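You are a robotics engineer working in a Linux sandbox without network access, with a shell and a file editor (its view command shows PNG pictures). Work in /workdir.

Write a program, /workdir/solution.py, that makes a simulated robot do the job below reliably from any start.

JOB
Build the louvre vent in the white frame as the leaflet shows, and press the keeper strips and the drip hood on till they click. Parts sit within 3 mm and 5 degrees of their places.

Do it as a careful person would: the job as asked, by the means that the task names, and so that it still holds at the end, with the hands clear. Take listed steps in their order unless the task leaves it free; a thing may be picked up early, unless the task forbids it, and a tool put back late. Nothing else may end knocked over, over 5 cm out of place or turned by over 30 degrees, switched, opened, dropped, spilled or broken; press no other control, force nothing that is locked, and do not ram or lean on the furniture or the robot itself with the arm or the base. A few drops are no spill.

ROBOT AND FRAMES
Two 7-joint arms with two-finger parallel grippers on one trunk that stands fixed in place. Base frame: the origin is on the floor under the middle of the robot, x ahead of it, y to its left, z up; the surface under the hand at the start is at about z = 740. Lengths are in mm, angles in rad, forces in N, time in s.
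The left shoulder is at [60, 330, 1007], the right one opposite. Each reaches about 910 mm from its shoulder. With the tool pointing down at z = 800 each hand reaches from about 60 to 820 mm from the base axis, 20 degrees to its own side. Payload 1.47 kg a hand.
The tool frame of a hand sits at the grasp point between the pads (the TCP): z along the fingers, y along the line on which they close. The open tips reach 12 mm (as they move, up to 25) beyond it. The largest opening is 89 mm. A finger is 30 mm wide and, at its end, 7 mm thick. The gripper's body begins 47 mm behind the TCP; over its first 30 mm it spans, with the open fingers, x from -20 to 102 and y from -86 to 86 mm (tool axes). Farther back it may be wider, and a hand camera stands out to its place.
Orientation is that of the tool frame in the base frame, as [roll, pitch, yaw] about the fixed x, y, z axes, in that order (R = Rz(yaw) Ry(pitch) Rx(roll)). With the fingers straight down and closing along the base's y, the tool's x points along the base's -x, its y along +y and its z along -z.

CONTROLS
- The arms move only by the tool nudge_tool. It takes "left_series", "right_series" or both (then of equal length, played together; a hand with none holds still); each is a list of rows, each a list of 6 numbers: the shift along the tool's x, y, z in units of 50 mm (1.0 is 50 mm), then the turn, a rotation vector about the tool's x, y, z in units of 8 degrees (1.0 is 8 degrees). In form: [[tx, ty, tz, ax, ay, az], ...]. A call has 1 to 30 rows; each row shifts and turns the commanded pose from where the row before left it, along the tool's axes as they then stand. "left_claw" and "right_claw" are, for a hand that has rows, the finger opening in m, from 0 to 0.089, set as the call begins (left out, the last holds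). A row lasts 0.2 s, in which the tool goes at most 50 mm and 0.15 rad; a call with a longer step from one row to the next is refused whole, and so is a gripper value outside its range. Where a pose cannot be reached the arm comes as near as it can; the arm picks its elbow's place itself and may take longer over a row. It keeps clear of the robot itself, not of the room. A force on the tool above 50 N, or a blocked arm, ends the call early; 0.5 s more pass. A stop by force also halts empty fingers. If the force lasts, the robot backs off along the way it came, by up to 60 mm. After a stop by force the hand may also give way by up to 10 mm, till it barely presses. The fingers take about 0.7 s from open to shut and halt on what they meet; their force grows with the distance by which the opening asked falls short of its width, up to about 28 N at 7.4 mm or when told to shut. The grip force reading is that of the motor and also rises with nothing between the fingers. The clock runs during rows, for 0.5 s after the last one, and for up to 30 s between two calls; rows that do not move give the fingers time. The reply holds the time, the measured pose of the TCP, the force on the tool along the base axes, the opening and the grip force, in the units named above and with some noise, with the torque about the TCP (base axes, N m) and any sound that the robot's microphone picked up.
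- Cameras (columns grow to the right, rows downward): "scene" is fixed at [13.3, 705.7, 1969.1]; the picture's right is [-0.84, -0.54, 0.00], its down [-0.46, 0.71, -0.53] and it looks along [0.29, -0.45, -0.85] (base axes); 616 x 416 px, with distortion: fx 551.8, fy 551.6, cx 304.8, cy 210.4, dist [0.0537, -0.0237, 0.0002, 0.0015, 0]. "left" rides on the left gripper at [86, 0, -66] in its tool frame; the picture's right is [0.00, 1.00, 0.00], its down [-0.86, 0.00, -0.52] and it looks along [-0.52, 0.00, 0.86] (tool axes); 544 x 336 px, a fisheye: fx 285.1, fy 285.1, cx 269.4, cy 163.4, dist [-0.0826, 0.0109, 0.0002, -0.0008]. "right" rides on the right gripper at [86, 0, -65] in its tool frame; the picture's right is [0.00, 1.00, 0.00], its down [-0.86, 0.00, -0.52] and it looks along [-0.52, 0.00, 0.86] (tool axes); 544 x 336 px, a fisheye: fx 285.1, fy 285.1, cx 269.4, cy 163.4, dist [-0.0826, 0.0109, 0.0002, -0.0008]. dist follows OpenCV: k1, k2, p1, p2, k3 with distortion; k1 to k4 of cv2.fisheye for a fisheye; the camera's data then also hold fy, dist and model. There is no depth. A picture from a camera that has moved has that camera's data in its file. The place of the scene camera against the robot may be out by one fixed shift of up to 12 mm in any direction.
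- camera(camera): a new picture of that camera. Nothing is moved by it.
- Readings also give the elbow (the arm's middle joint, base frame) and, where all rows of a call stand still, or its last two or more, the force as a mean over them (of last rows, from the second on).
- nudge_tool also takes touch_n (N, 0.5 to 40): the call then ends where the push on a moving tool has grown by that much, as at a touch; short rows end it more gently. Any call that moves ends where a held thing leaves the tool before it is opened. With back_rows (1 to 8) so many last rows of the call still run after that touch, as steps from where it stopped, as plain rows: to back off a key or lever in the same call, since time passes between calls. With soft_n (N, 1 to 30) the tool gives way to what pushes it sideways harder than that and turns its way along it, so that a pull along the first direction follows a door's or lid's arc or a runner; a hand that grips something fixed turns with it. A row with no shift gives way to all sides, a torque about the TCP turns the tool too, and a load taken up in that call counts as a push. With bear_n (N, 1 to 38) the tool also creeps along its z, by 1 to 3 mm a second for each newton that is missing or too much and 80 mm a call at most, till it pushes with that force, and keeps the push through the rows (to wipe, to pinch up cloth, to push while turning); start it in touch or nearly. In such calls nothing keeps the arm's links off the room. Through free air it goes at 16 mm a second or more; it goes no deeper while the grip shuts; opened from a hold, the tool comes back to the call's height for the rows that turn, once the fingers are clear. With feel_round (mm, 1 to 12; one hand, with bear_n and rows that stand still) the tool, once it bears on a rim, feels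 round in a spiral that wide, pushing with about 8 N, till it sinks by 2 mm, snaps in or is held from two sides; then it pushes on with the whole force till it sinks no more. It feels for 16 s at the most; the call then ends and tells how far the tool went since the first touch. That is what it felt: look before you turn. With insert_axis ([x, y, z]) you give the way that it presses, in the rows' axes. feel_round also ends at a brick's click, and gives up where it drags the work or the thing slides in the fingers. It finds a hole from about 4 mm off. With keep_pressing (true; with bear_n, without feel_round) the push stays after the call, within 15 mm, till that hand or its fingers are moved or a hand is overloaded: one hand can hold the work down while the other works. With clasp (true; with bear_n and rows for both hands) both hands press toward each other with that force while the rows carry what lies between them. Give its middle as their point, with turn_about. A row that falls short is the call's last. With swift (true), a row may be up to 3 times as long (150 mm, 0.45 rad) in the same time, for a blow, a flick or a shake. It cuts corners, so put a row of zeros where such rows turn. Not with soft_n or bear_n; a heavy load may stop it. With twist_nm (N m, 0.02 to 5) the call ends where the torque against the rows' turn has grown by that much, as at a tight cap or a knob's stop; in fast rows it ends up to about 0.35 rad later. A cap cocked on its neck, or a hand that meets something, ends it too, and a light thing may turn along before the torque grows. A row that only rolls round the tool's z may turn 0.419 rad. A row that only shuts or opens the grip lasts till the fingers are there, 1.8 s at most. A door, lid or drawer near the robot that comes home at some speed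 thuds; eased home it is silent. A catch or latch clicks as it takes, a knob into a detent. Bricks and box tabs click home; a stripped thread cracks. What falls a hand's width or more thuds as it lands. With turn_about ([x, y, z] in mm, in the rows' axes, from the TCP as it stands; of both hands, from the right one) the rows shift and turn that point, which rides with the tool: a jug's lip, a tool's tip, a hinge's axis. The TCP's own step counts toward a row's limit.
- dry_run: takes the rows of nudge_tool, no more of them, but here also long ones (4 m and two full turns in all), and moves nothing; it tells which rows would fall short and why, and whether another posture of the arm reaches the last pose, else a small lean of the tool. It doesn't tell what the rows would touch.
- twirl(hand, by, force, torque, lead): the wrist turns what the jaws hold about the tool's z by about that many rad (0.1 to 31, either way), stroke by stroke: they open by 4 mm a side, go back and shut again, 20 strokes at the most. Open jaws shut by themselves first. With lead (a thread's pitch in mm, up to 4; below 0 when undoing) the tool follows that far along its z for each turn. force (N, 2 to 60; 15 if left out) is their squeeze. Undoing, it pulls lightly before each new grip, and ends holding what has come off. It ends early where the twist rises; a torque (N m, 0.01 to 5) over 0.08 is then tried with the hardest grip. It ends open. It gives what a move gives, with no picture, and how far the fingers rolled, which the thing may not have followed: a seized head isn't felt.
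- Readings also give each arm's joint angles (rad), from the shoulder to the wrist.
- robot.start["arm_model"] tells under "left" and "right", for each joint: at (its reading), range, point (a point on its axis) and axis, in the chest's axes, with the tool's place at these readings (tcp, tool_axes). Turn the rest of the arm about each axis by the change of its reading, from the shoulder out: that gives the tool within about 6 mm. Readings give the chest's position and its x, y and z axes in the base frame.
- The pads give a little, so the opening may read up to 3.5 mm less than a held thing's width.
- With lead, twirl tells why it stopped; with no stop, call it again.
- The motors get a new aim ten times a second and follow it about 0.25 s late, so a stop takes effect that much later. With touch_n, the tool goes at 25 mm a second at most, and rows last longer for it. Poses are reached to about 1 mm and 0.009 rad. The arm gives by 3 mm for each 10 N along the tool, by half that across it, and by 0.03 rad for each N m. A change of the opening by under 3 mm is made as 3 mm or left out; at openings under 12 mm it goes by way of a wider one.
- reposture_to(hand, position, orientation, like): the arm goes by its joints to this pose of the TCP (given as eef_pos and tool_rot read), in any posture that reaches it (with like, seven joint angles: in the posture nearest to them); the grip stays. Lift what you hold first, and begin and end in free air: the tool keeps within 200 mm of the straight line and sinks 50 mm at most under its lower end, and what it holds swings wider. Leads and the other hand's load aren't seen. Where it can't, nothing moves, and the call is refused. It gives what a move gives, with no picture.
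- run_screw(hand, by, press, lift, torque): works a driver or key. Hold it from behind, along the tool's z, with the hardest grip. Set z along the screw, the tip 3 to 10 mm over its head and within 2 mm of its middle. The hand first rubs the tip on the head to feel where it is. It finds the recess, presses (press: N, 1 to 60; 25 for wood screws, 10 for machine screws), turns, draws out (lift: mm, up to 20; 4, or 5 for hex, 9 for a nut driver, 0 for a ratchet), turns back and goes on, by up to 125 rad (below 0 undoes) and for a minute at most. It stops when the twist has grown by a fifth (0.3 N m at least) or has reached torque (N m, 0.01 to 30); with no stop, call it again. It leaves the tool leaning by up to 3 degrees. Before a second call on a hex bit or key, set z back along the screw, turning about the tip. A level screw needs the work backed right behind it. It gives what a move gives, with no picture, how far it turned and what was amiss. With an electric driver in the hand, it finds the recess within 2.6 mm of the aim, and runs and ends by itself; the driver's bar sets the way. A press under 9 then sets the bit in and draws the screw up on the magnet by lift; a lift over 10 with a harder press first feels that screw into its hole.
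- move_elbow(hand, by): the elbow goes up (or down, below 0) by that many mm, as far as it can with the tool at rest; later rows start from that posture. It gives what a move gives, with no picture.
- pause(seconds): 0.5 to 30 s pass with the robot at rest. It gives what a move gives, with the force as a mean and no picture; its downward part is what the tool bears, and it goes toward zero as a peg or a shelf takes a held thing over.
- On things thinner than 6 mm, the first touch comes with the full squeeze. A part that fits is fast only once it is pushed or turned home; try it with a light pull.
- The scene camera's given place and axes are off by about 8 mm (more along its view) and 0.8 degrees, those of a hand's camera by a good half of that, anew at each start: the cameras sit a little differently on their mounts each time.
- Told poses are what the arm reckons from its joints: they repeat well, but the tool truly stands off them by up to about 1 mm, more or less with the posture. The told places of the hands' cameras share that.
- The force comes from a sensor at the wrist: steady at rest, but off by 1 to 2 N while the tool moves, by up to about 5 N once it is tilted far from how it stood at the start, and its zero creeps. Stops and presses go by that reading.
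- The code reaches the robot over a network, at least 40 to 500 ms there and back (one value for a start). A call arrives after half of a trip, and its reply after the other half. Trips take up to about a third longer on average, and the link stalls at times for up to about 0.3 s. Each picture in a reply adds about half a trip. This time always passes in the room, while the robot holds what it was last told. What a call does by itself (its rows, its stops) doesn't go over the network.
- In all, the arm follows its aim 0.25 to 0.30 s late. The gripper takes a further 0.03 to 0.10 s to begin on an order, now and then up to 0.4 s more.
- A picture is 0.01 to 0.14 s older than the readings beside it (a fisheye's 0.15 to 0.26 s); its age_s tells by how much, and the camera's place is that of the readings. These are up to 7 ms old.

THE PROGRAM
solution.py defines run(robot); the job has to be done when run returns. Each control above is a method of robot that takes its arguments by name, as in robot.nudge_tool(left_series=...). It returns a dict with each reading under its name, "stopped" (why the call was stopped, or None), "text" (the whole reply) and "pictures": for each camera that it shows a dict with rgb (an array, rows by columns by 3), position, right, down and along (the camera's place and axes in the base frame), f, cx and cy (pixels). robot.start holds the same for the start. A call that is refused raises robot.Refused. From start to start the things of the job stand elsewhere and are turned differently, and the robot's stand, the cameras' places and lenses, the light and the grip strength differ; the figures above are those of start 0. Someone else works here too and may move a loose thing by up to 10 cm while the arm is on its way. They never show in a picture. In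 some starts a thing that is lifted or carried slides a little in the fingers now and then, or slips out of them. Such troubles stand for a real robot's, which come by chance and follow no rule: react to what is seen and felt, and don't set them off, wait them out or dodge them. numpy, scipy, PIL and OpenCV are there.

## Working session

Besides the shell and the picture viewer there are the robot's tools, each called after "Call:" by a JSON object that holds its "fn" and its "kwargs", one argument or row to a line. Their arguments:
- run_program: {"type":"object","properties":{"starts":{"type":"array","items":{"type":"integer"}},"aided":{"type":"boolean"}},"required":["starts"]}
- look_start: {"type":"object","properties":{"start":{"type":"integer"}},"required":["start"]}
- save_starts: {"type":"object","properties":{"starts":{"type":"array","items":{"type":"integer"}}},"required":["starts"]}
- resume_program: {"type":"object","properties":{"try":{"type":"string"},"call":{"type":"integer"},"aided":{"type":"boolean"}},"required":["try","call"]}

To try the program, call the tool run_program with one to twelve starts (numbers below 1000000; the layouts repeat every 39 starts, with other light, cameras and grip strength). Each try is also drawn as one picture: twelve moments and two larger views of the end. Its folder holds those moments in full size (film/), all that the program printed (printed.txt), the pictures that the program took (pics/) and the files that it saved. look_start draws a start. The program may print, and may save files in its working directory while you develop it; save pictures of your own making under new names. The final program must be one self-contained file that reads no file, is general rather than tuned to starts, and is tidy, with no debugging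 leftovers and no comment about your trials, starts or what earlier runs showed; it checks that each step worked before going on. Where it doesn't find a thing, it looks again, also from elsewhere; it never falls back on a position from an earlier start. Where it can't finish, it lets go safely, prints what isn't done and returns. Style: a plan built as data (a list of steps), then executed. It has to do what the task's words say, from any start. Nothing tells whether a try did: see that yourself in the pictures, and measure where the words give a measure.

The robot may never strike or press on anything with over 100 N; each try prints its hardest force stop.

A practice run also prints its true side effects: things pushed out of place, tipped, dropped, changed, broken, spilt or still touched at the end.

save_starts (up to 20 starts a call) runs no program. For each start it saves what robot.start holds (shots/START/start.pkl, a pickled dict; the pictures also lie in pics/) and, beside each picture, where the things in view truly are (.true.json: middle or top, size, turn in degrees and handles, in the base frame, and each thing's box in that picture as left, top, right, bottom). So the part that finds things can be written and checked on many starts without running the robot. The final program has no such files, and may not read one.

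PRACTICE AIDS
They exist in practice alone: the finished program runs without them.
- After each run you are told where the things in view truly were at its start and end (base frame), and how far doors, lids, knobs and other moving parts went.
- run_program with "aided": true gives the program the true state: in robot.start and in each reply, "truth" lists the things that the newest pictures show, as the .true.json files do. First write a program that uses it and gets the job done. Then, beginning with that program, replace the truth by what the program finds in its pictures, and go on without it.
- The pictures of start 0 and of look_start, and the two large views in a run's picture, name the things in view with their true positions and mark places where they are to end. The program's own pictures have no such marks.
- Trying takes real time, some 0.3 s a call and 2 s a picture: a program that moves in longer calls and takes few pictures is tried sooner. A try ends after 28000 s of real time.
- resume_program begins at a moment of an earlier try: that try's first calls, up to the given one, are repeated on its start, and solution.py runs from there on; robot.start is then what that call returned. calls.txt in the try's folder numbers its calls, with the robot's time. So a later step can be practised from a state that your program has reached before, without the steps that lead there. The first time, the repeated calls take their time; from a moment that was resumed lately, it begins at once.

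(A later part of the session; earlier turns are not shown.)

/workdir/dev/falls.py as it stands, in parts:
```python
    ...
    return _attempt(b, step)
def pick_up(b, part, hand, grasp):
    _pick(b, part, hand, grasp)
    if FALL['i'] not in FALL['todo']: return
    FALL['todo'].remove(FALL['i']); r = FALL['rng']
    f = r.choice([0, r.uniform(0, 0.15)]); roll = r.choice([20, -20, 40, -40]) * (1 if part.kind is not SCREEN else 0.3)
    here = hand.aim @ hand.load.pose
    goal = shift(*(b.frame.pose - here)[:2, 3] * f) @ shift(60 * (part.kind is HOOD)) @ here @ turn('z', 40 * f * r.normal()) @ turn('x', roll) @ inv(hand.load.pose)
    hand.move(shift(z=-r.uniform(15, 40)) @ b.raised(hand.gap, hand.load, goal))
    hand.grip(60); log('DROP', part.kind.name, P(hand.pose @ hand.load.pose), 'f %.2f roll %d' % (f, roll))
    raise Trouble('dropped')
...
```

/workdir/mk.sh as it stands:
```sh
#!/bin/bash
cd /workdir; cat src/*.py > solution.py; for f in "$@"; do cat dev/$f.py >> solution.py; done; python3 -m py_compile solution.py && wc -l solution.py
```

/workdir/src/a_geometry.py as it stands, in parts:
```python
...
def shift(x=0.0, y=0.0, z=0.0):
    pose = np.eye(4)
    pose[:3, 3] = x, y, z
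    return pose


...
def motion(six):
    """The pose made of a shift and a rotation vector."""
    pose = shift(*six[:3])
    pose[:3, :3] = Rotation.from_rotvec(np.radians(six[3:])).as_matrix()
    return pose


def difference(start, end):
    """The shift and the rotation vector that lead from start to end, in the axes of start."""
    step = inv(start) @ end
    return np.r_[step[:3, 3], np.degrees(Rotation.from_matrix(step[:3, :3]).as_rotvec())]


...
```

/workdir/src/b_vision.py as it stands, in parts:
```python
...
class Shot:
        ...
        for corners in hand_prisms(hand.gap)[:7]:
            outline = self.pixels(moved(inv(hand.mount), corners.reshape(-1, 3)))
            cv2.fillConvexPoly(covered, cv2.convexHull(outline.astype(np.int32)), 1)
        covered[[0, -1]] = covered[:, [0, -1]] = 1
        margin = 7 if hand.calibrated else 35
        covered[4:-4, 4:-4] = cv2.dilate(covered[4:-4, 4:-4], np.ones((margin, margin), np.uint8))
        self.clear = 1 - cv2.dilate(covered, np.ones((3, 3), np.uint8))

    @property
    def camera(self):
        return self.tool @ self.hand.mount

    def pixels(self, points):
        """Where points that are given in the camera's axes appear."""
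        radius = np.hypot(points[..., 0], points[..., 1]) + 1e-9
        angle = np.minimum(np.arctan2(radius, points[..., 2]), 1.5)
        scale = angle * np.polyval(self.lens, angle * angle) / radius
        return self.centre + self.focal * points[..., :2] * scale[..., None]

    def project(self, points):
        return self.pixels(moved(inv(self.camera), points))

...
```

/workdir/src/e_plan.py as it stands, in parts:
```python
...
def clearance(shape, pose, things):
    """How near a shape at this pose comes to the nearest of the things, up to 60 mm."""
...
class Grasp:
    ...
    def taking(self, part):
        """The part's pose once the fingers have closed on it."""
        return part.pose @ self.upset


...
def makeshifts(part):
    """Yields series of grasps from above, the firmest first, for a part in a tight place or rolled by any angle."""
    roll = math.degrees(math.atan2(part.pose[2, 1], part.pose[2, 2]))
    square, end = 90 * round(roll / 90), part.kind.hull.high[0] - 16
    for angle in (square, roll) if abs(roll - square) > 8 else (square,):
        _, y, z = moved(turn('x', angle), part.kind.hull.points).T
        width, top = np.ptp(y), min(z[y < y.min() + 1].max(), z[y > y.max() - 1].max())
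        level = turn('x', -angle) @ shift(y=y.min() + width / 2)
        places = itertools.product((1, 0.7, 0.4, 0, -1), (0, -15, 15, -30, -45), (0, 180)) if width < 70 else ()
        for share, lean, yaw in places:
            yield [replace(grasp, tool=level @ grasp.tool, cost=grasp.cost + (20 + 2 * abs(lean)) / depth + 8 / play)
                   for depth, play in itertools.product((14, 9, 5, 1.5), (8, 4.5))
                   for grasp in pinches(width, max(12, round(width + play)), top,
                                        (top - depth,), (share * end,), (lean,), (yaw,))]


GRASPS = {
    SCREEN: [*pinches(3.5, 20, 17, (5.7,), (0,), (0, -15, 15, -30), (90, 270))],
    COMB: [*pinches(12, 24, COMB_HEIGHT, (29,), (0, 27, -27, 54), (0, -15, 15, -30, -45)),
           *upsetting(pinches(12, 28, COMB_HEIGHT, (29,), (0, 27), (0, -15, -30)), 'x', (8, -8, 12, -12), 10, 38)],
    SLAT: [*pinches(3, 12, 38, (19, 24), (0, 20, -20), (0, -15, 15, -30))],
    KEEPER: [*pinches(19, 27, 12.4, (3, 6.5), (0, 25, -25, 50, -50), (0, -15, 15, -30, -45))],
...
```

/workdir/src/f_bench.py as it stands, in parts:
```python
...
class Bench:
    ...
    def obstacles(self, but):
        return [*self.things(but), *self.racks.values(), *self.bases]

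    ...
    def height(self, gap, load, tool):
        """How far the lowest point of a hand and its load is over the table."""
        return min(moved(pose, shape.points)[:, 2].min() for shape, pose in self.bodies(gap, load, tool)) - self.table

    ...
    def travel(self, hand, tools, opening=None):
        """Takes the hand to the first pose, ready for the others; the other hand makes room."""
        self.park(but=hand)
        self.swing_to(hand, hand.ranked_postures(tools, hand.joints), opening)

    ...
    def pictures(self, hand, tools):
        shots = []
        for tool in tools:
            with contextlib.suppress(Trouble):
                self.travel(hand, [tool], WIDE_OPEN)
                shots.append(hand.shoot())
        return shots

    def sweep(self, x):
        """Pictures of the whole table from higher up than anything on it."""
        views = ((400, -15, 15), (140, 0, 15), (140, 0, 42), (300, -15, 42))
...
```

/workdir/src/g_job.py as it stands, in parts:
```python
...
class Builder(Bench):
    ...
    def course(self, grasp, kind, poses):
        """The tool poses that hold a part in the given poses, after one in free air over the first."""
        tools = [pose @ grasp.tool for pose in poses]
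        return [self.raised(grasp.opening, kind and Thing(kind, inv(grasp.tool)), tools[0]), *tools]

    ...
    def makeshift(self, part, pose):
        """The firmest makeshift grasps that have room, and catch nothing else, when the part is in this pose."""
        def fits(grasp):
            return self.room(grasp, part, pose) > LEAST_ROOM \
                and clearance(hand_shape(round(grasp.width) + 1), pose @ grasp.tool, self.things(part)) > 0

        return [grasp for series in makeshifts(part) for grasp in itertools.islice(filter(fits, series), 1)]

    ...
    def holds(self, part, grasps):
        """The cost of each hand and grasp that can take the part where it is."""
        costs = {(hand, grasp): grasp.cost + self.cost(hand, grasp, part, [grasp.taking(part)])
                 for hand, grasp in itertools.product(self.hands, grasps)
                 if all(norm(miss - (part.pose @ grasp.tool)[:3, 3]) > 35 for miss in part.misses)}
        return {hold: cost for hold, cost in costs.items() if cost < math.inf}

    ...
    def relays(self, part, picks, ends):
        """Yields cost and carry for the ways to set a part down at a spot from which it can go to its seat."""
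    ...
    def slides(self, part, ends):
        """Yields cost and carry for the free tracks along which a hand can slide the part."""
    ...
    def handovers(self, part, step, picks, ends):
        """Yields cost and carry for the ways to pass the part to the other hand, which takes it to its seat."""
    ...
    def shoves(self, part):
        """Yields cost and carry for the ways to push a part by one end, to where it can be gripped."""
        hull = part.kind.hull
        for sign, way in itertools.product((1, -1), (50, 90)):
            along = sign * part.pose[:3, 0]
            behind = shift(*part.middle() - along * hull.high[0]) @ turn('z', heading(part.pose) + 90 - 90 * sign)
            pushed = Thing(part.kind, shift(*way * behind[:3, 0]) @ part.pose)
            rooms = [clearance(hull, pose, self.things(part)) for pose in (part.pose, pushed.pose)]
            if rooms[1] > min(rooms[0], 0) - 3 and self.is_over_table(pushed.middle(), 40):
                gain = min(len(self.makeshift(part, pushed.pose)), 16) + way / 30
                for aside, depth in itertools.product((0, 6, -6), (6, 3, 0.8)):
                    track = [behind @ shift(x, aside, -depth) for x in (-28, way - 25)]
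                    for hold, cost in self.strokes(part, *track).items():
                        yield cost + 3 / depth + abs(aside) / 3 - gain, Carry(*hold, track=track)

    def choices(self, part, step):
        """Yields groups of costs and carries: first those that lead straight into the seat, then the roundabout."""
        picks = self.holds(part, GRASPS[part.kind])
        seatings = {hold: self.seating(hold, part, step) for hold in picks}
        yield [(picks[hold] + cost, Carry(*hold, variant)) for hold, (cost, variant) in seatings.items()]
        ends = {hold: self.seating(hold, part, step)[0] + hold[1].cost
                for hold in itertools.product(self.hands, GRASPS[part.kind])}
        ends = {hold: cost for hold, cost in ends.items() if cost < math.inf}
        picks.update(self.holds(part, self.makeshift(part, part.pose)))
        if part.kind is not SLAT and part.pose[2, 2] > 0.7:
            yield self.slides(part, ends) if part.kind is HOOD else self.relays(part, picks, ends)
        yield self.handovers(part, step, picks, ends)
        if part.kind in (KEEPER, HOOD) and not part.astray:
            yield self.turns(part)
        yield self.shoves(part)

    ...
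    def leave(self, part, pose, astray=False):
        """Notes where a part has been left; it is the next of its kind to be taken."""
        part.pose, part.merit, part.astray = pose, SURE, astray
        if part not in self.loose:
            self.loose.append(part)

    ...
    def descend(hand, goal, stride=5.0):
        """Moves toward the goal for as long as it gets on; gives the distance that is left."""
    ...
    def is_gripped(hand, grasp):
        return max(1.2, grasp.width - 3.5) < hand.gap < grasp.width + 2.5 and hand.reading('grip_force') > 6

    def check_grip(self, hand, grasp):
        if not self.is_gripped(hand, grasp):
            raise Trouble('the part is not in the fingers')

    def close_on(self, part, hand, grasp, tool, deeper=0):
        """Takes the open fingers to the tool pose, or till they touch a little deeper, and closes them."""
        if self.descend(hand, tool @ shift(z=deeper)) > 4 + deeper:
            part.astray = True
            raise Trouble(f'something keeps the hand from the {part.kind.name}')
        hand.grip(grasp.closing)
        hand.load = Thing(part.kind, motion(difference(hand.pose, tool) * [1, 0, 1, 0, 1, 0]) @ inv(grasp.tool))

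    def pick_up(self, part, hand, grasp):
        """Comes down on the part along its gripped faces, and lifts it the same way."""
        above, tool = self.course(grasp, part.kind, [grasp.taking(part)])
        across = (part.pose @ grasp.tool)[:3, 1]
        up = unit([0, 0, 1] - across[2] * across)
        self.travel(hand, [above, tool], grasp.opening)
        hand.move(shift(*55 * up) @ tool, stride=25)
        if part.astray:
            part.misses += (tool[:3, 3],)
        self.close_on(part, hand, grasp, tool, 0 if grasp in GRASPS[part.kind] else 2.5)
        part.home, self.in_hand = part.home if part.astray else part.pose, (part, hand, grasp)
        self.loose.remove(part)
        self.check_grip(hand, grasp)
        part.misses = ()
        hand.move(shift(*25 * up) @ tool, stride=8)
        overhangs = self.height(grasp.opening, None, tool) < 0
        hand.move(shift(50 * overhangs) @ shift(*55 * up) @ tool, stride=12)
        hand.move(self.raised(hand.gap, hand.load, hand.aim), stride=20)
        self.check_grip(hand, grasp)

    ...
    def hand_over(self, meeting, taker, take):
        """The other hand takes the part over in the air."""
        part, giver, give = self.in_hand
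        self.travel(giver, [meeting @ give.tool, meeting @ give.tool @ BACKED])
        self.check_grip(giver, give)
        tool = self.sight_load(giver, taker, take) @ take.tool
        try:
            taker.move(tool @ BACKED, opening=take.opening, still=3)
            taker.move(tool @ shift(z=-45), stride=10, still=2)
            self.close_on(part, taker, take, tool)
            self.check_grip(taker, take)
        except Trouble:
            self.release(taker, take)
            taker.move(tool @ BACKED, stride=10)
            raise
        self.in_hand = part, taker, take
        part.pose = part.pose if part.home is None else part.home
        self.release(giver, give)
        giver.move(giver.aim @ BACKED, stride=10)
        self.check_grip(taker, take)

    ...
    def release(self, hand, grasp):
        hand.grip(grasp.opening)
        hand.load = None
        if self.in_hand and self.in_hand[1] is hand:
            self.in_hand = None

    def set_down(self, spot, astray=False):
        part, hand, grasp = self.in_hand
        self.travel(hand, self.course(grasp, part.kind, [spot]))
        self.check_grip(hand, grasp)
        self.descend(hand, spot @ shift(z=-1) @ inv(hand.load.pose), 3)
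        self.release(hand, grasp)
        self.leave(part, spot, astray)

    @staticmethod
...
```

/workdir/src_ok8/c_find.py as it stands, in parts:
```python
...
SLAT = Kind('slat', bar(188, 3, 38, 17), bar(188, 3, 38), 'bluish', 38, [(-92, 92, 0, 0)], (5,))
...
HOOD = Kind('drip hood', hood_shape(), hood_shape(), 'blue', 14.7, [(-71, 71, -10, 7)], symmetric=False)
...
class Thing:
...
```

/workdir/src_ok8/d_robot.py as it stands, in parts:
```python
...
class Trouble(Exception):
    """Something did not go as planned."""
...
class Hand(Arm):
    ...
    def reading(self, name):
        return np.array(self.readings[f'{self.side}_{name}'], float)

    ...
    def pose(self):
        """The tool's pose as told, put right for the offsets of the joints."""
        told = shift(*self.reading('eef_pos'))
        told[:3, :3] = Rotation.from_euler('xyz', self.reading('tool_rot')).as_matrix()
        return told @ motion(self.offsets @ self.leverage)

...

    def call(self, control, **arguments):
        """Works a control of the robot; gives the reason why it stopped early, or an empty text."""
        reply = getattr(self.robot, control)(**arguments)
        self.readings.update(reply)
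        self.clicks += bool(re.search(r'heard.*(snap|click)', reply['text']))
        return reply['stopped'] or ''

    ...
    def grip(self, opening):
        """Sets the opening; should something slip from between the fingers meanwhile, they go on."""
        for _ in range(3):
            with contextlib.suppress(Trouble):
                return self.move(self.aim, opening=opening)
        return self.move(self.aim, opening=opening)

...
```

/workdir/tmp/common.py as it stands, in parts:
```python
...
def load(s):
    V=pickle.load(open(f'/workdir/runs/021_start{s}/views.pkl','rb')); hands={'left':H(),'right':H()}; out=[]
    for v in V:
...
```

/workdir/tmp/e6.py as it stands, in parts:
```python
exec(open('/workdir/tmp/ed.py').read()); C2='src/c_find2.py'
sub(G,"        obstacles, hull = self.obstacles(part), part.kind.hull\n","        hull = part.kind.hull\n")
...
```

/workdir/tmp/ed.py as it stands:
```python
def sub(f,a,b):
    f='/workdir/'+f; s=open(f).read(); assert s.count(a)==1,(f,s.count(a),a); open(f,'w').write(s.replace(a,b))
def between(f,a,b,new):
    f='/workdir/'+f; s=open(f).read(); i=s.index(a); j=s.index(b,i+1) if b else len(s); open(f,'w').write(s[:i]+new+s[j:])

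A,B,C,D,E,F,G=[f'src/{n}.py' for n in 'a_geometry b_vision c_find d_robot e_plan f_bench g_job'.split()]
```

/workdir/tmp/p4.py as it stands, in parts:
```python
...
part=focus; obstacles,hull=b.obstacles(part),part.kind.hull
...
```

View /workdir/runs/052_start217/film.png

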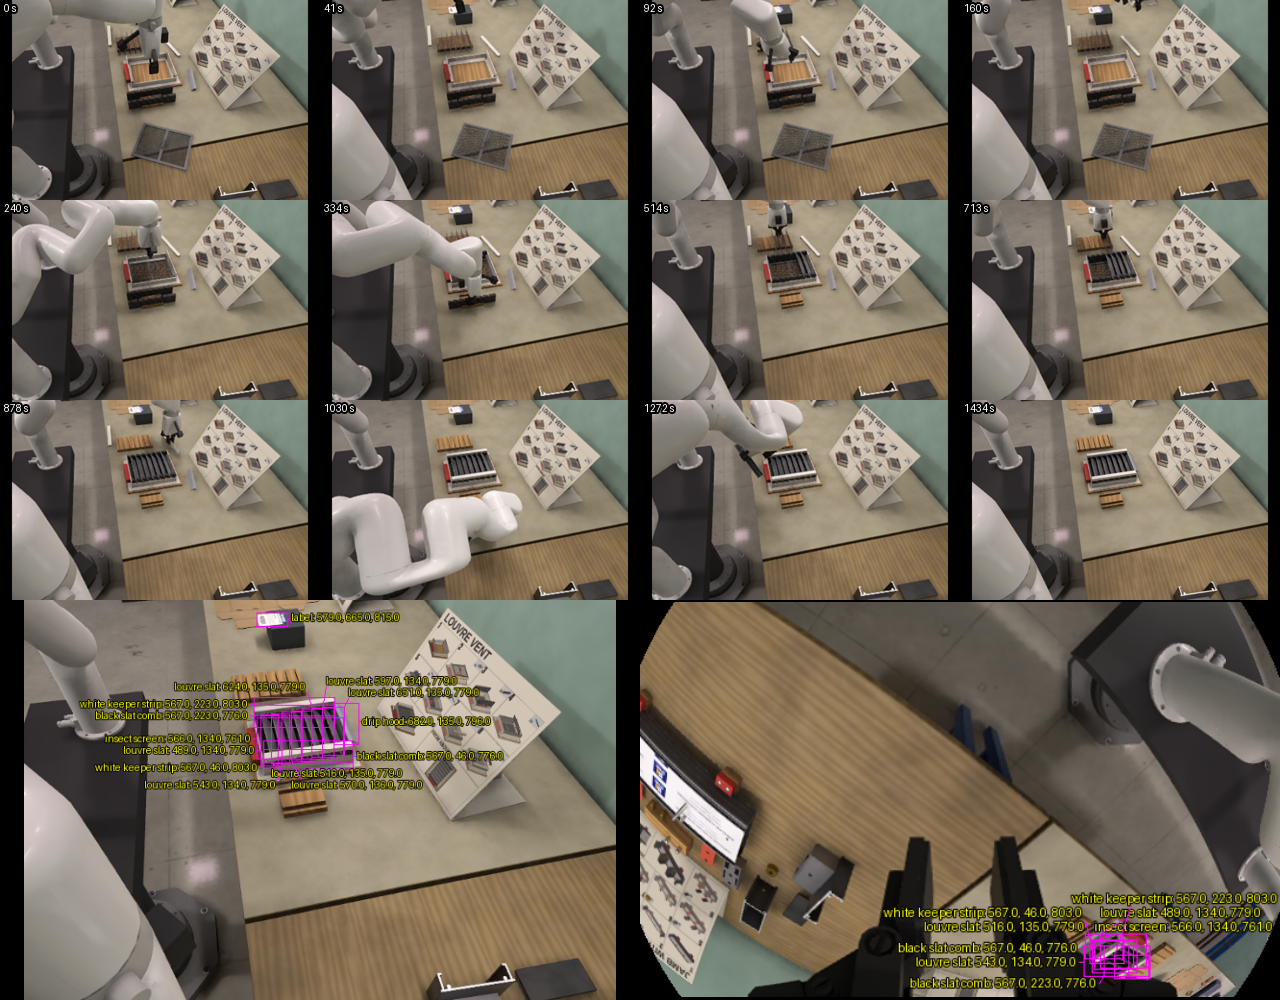

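```bash
cd /workdir; cat > tmp/e7.py <<'E'
exec(open('/workdir/tmp/ed.py').read())
sub(G,'''        picks.update(self.holds(part, self.makeshift(part, part.pose)))
        if part.kind is not SLAT and part.pose[2, 2] > 0.7:
            yield self.slides(part, ends) if part.kind is HOOD else self.relays(part, picks, ends)
        yield self.handovers(part, step, picks, ends)
''','''        upright = part.pose[2, 2] > 0.7
        if part.kind is HOOD and upright:
            yield self.slides(part, ends)
        if part.kind is not HOOD or part.astray:
            picks.update(self.holds(part, self.makeshift(part, part.pose)))
        if part.kind not in (SLAT, HOOD) and upright:
            yield self.relays(part, picks, ends)
        yield self.handovers(part, step, picks, ends)
''')
sub(D,'''    def call(self, control, **arguments):
''','''    @property
    def holds_something(self):
        return self.gap > 1.2 and self.reading('grip_force') > 6

    def call(self, control, **arguments):
''')
sub(G,'''        return max(1.2, grasp.width - 3.5) < hand.gap < grasp.width + 2.5 and hand.reading('grip_force') > 6
''','''        return hand.holds_something and -3.5 < hand.gap - grasp.width < 2.5
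''')
sub(G,"raise Trouble('the part is not in the fingers')","raise Trouble('the part has slipped in the fingers')")
between(G,'    def close_on(','    def pick_up(','''    def close_on(self, part, hand, grasp, tool, deeper=0):
        """Takes the open fingers to the tool pose, or till they touch a little deeper, and closes them on the part."""
        if self.descend(hand, tool @ shift(z=deeper)) < 4 + deeper:
            hand.grip(grasp.closing)
            if self.is_gripped(hand, grasp):
                hand.load = Thing(part.kind, motion(difference(hand.pose, tool) * [1, 0, 1, 0, 1, 0]) @ inv(grasp.tool))
                return
            hand.grip(grasp.opening)
        part.astray = True
        raise Trouble(f'the {hand.side} hand does not get hold of the {part.kind.name}')

''')
sub(G,'''        if part.astray:
            part.misses += (tool[:3, 3],)
        self.close_on(part, hand, grasp, tool, 0 if grasp in GRASPS[part.kind] else 2.5)
        part.home, self.in_hand = part.home if part.astray else part.pose, (part, hand, grasp)
        self.loose.remove(part)
        self.check_grip(hand, grasp)
        part.misses = ()
''','''        if part.astray:
            part.misses += (tool[:3, 3],)
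        else:
            part.home = part.pose
        self.close_on(part, hand, grasp, tool, 0 if grasp in GRASPS[part.kind] else 2.5)
        self.in_hand, part.misses = (part, hand, grasp), ()
        self.loose.remove(part)
''')
sub(G,'''            self.close_on(part, taker, take, tool)
            self.check_grip(taker, take)
        except Trouble:
            self.release(taker, take)
            taker.move''','''            self.close_on(part, taker, take, tool)
        except Trouble:
            taker.move''')
sub(G,'''        self.travel(hand, self.course(grasp, part.kind, [spot]))
        self.check_grip(hand, grasp)
        self.descend(hand, spot @ shift(z=-1) @ inv(hand.load.pose), 3)
        self.release(hand, grasp)
        self.leave(part, spot, astray)
''','''        self.travel(hand, self.course(grasp, part.kind, [spot]))
        astray = astray or not self.is_gripped(hand, grasp)
        self.descend(hand, spot @ shift(z=-1) @ inv(hand.load.pose), 3)
        self.release(hand, grasp)
        self.leave(part, spot, astray)
''')
sub(G,'''            with contextlib.suppress(Trouble):
                self.check_grip(hand, grasp)
                return self.set_down(grasp.taking(part), astray=True)
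            with contextlib.suppress(Trouble):
                self.check_grip(hand, grasp)
                self.descend(hand, shift(z=-self.height(hand.gap, hand.load, hand.aim)) @ hand.aim)
''','''            with contextlib.suppress(Trouble):
                if hand.holds_something:
                    return self.set_down(grasp.taking(part), astray=True)
            with contextlib.suppress(Trouble):
                if hand.holds_something:
                    self.descend(hand, shift(z=-self.height(hand.gap, hand.load, hand.aim)) @ hand.aim)
''')
E
python3 tmp/e7.py; awk 'length>120 {print FILENAME": "FNR": "length}' src/*.py; cat dev/falls.py; cat tmp/p3.py
```

```text
# ---- deliberate drops within the whole job
_attempt, _pick = Builder.attempt, Builder.pick_up
FALL = {}
def attempt(b, step):
    if 'rng' not in FALL:
        r = FALL['rng'] = np.random.default_rng(int(b.frame.pose[0, 3] * 1000))
        FALL['todo'] = {int(r.choice([1, 2])), int(r.integers(3, 6)), int(r.integers(6, 10)), int(r.choice([10, 11]))} | ({12} if r.random() < 0.4 else set()) | ({0} if r.random() < 0.3 else set())
    FALL['i'] = [k for k, s in enumerate(PLAN) if s is step][0]
    return _attempt(b, step)
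def pick_up(b, part, hand, grasp):
    _pick(b, part, hand, grasp)
    if FALL['i'] not in FALL['todo']: return
    FALL['todo'].remove(FALL['i']); r = FALL['rng']
    f = r.choice([0, r.uniform(0, 0.15)]); roll = r.choice([20, -20, 40, -40]) * (1 if part.kind is not SCREEN else 0.3)
    here = hand.aim @ hand.load.pose
    goal = shift(*(b.frame.pose - here)[:2, 3] * f) @ shift(60 * (part.kind is HOOD)) @ here @ turn('z', 40 * f * r.normal()) @ turn('x', roll) @ inv(hand.load.pose)
    hand.move(shift(z=-r.uniform(15, 40)) @ b.raised(hand.gap, hand.load, goal))
    hand.grip(60); log('DROP', part.kind.name, P(hand.pose @ hand.load.pose), 'f %.2f roll %d' % (f, roll))
    raise Trouble('dropped')
Builder.attempt, Builder.pick_up = attempt, pick_up
os_env=__import__('os').environ; os_env['PARTS']='[a-g]_'
exec(open('tmp/dr.py').read())
import re
class R: start=pickle.load(open('/workdir/shots/0/start.pkl','rb'))
def G(g):
    z=g.tool[:3,2]; return '(%d %d %d|%d,%d w%.0f o%d)'%(*(round(v) for v in (*g.tool[:3,3],math.degrees(math.asin(-z[0])),math.degrees(math.atan2(z[1],-z[2])))),g.width,g.opening)
def show(c):
    if c is None: return 'NONE'
    if c.grasp in FINGER_TIPS: return 'SHOVE %s %s -> %s'%(c.hand.side,c.track[0][:3,3],c.track[1][:3,3])
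    return c.hand.side+G(c.grasp)+(' relay' if c.track and not c.onward else '')+(' > '+G(c.onward.grasp) if c.onward else '')
for a in sys.argv[1:]:
    r,n=a.split(':'); S=rec(r,['find_again','look_over']); first=[x for x in S if x.tag=='look_over'][0].loose; FIRST=lambda sh:first
    shots=[s for s in S if s.tag=='find_again' and s.n<=int(n)][-5:]; focus=shots[0].focus
    loose=[t for t in shots[0].loose if not np.allclose(t.pose,focus.pose)]
    b=Builder(R); b.fixed=list(shots[0].fixed); b.frame=b.fixed[0]; b.table=b.frame.pose[2,3]; b.top=Thing(TABLE_TOP,b.frame.pose@shift(-199))
    b.loose=[*loose,focus]; b.racks=dict(enumerate(context(shots)[1])); b.look=lambda *a,**k:shots; focus.home=focus.pose
    b.find_again(focus); st=[p for p in PLAN if p.kind is focus.kind][0]
    for i in range(3):
        t=time.time(); c=b.plan_carry(focus,st)
        print(a,focus.middle().round(),'tilt %.0f'%math.degrees(math.acos(np.clip(focus.pose[2,2],-1,1))),'%.1fs'%(time.time()-t),show(c),flush=True)
        if c is None or c.grasp not in FINGER_TIPS: break
        d=(c.track[1]-c.track[0])[:3,3]; focus.pose=shift(*unit(d)*(norm(d)-3))@focus.pose
    if not(c and c.grasp in FINGER_TIPS):
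        t=time.time(); print('    else',show(min(b.shoves(focus),key=lambda o:o[0] ,default=(0,None))[1]),'%.1fs'%(time.time()-t))
```

```bash
cd /workdir; cat > tmp/e7.py <<'E'
exec(open('/workdir/tmp/ed.py').read())
sub(G,'''        upright = part.pose[2, 2] > 0.7
        if part.kind is HOOD and upright:
            yield self.slides(part, ends)
        if part.kind is not HOOD or part.astray:
            picks.update(self.holds(part, self.makeshift(part, part.pose)))
        if part.kind not in (SLAT, HOOD) and upright:
            yield self.relays(part, picks, ends)
''','''        picks.update(self.holds(part, self.makeshift(part, part.pose)))
        if part.kind is not SLAT and part.pose[2, 2] > 0.7:
            yield self.slides(part, ends) if part.kind is HOOD else self.relays(part, picks, ends)
''')
sub(E,'''    square, end = 90 * round(roll / 90), part.kind.hull.high[0] - 16
''','''    square, end = 90 * round(roll / 90), part.kind.hull.high[0] - 16
    depths = (14, 9, 5) if part.kind is HOOD and square == 0 else (14, 9, 5, 1.5)
''')
sub(E,'itertools.product((14, 9, 5, 1.5), (8, 4.5))','itertools.product(depths, (8, 4.5))')
sub(G,'''                gain = min(len(self.makeshift(part, pushed.pose)), 16) + way / 30
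''','''                gain = min(len(self.makeshift(part, pushed.pose)), 16) + way / 30 \\
                    + min(clearance(hull, pushed.pose, self.obstacles(part)), 20) / 4
''')
E
python3 tmp/e7.py; export OMP_NUM_THREADS=1 OPENBLAS_NUM_THREADS=1; python3 tmp/p3.py 052_start217:534 052_start217:565 052_start217:592
```

```text
052_start217:534 [ 498. -108.  747.] tilt 0 12.9s SHOVE right [ 600.01 -110.44  741.07] -> [ 507.06 -113.58  741.07]
052_start217:534 [ 408. -111.  747.] tilt 0 4.2s right(0 0 26|0,0 w25 o34) relay
    else SHOVE left [ 305.98 -114.36  744.07] -> [ 398.92 -111.22  744.07] 4.9s
052_start217:565 [494. -74. 774.] tilt 83 5.4s right(-23 13 7|0,-90 w15 o23) > (45 0 10|0,0 w25 o32)
    else SHOVE right [392.45 -73.61 767.79] -> [485.45 -73.53 767.79] 6.4s
052_start217:592 [412.  -3. 744.] tilt 140 6.4s right(-23 -14 -8|0,140 w27 o35) > (45 0 10|0,0 w25 o32)
    else SHOVE left [336.13  64.81 741.05] -> [405.45   2.81 741.05] 6.8s
```

```bash
cd /workdir; sed -i "s/| ({12} if r.random() < 0.4 else set())/| {12}/; s/int(b.frame.pose\[0, 3\] \* 1000)/int(b.frame.pose[0, 3] * 1000) + 7/" dev/falls.py; ./mk.sh dbg falls
```

```text
2007 solution.py
```

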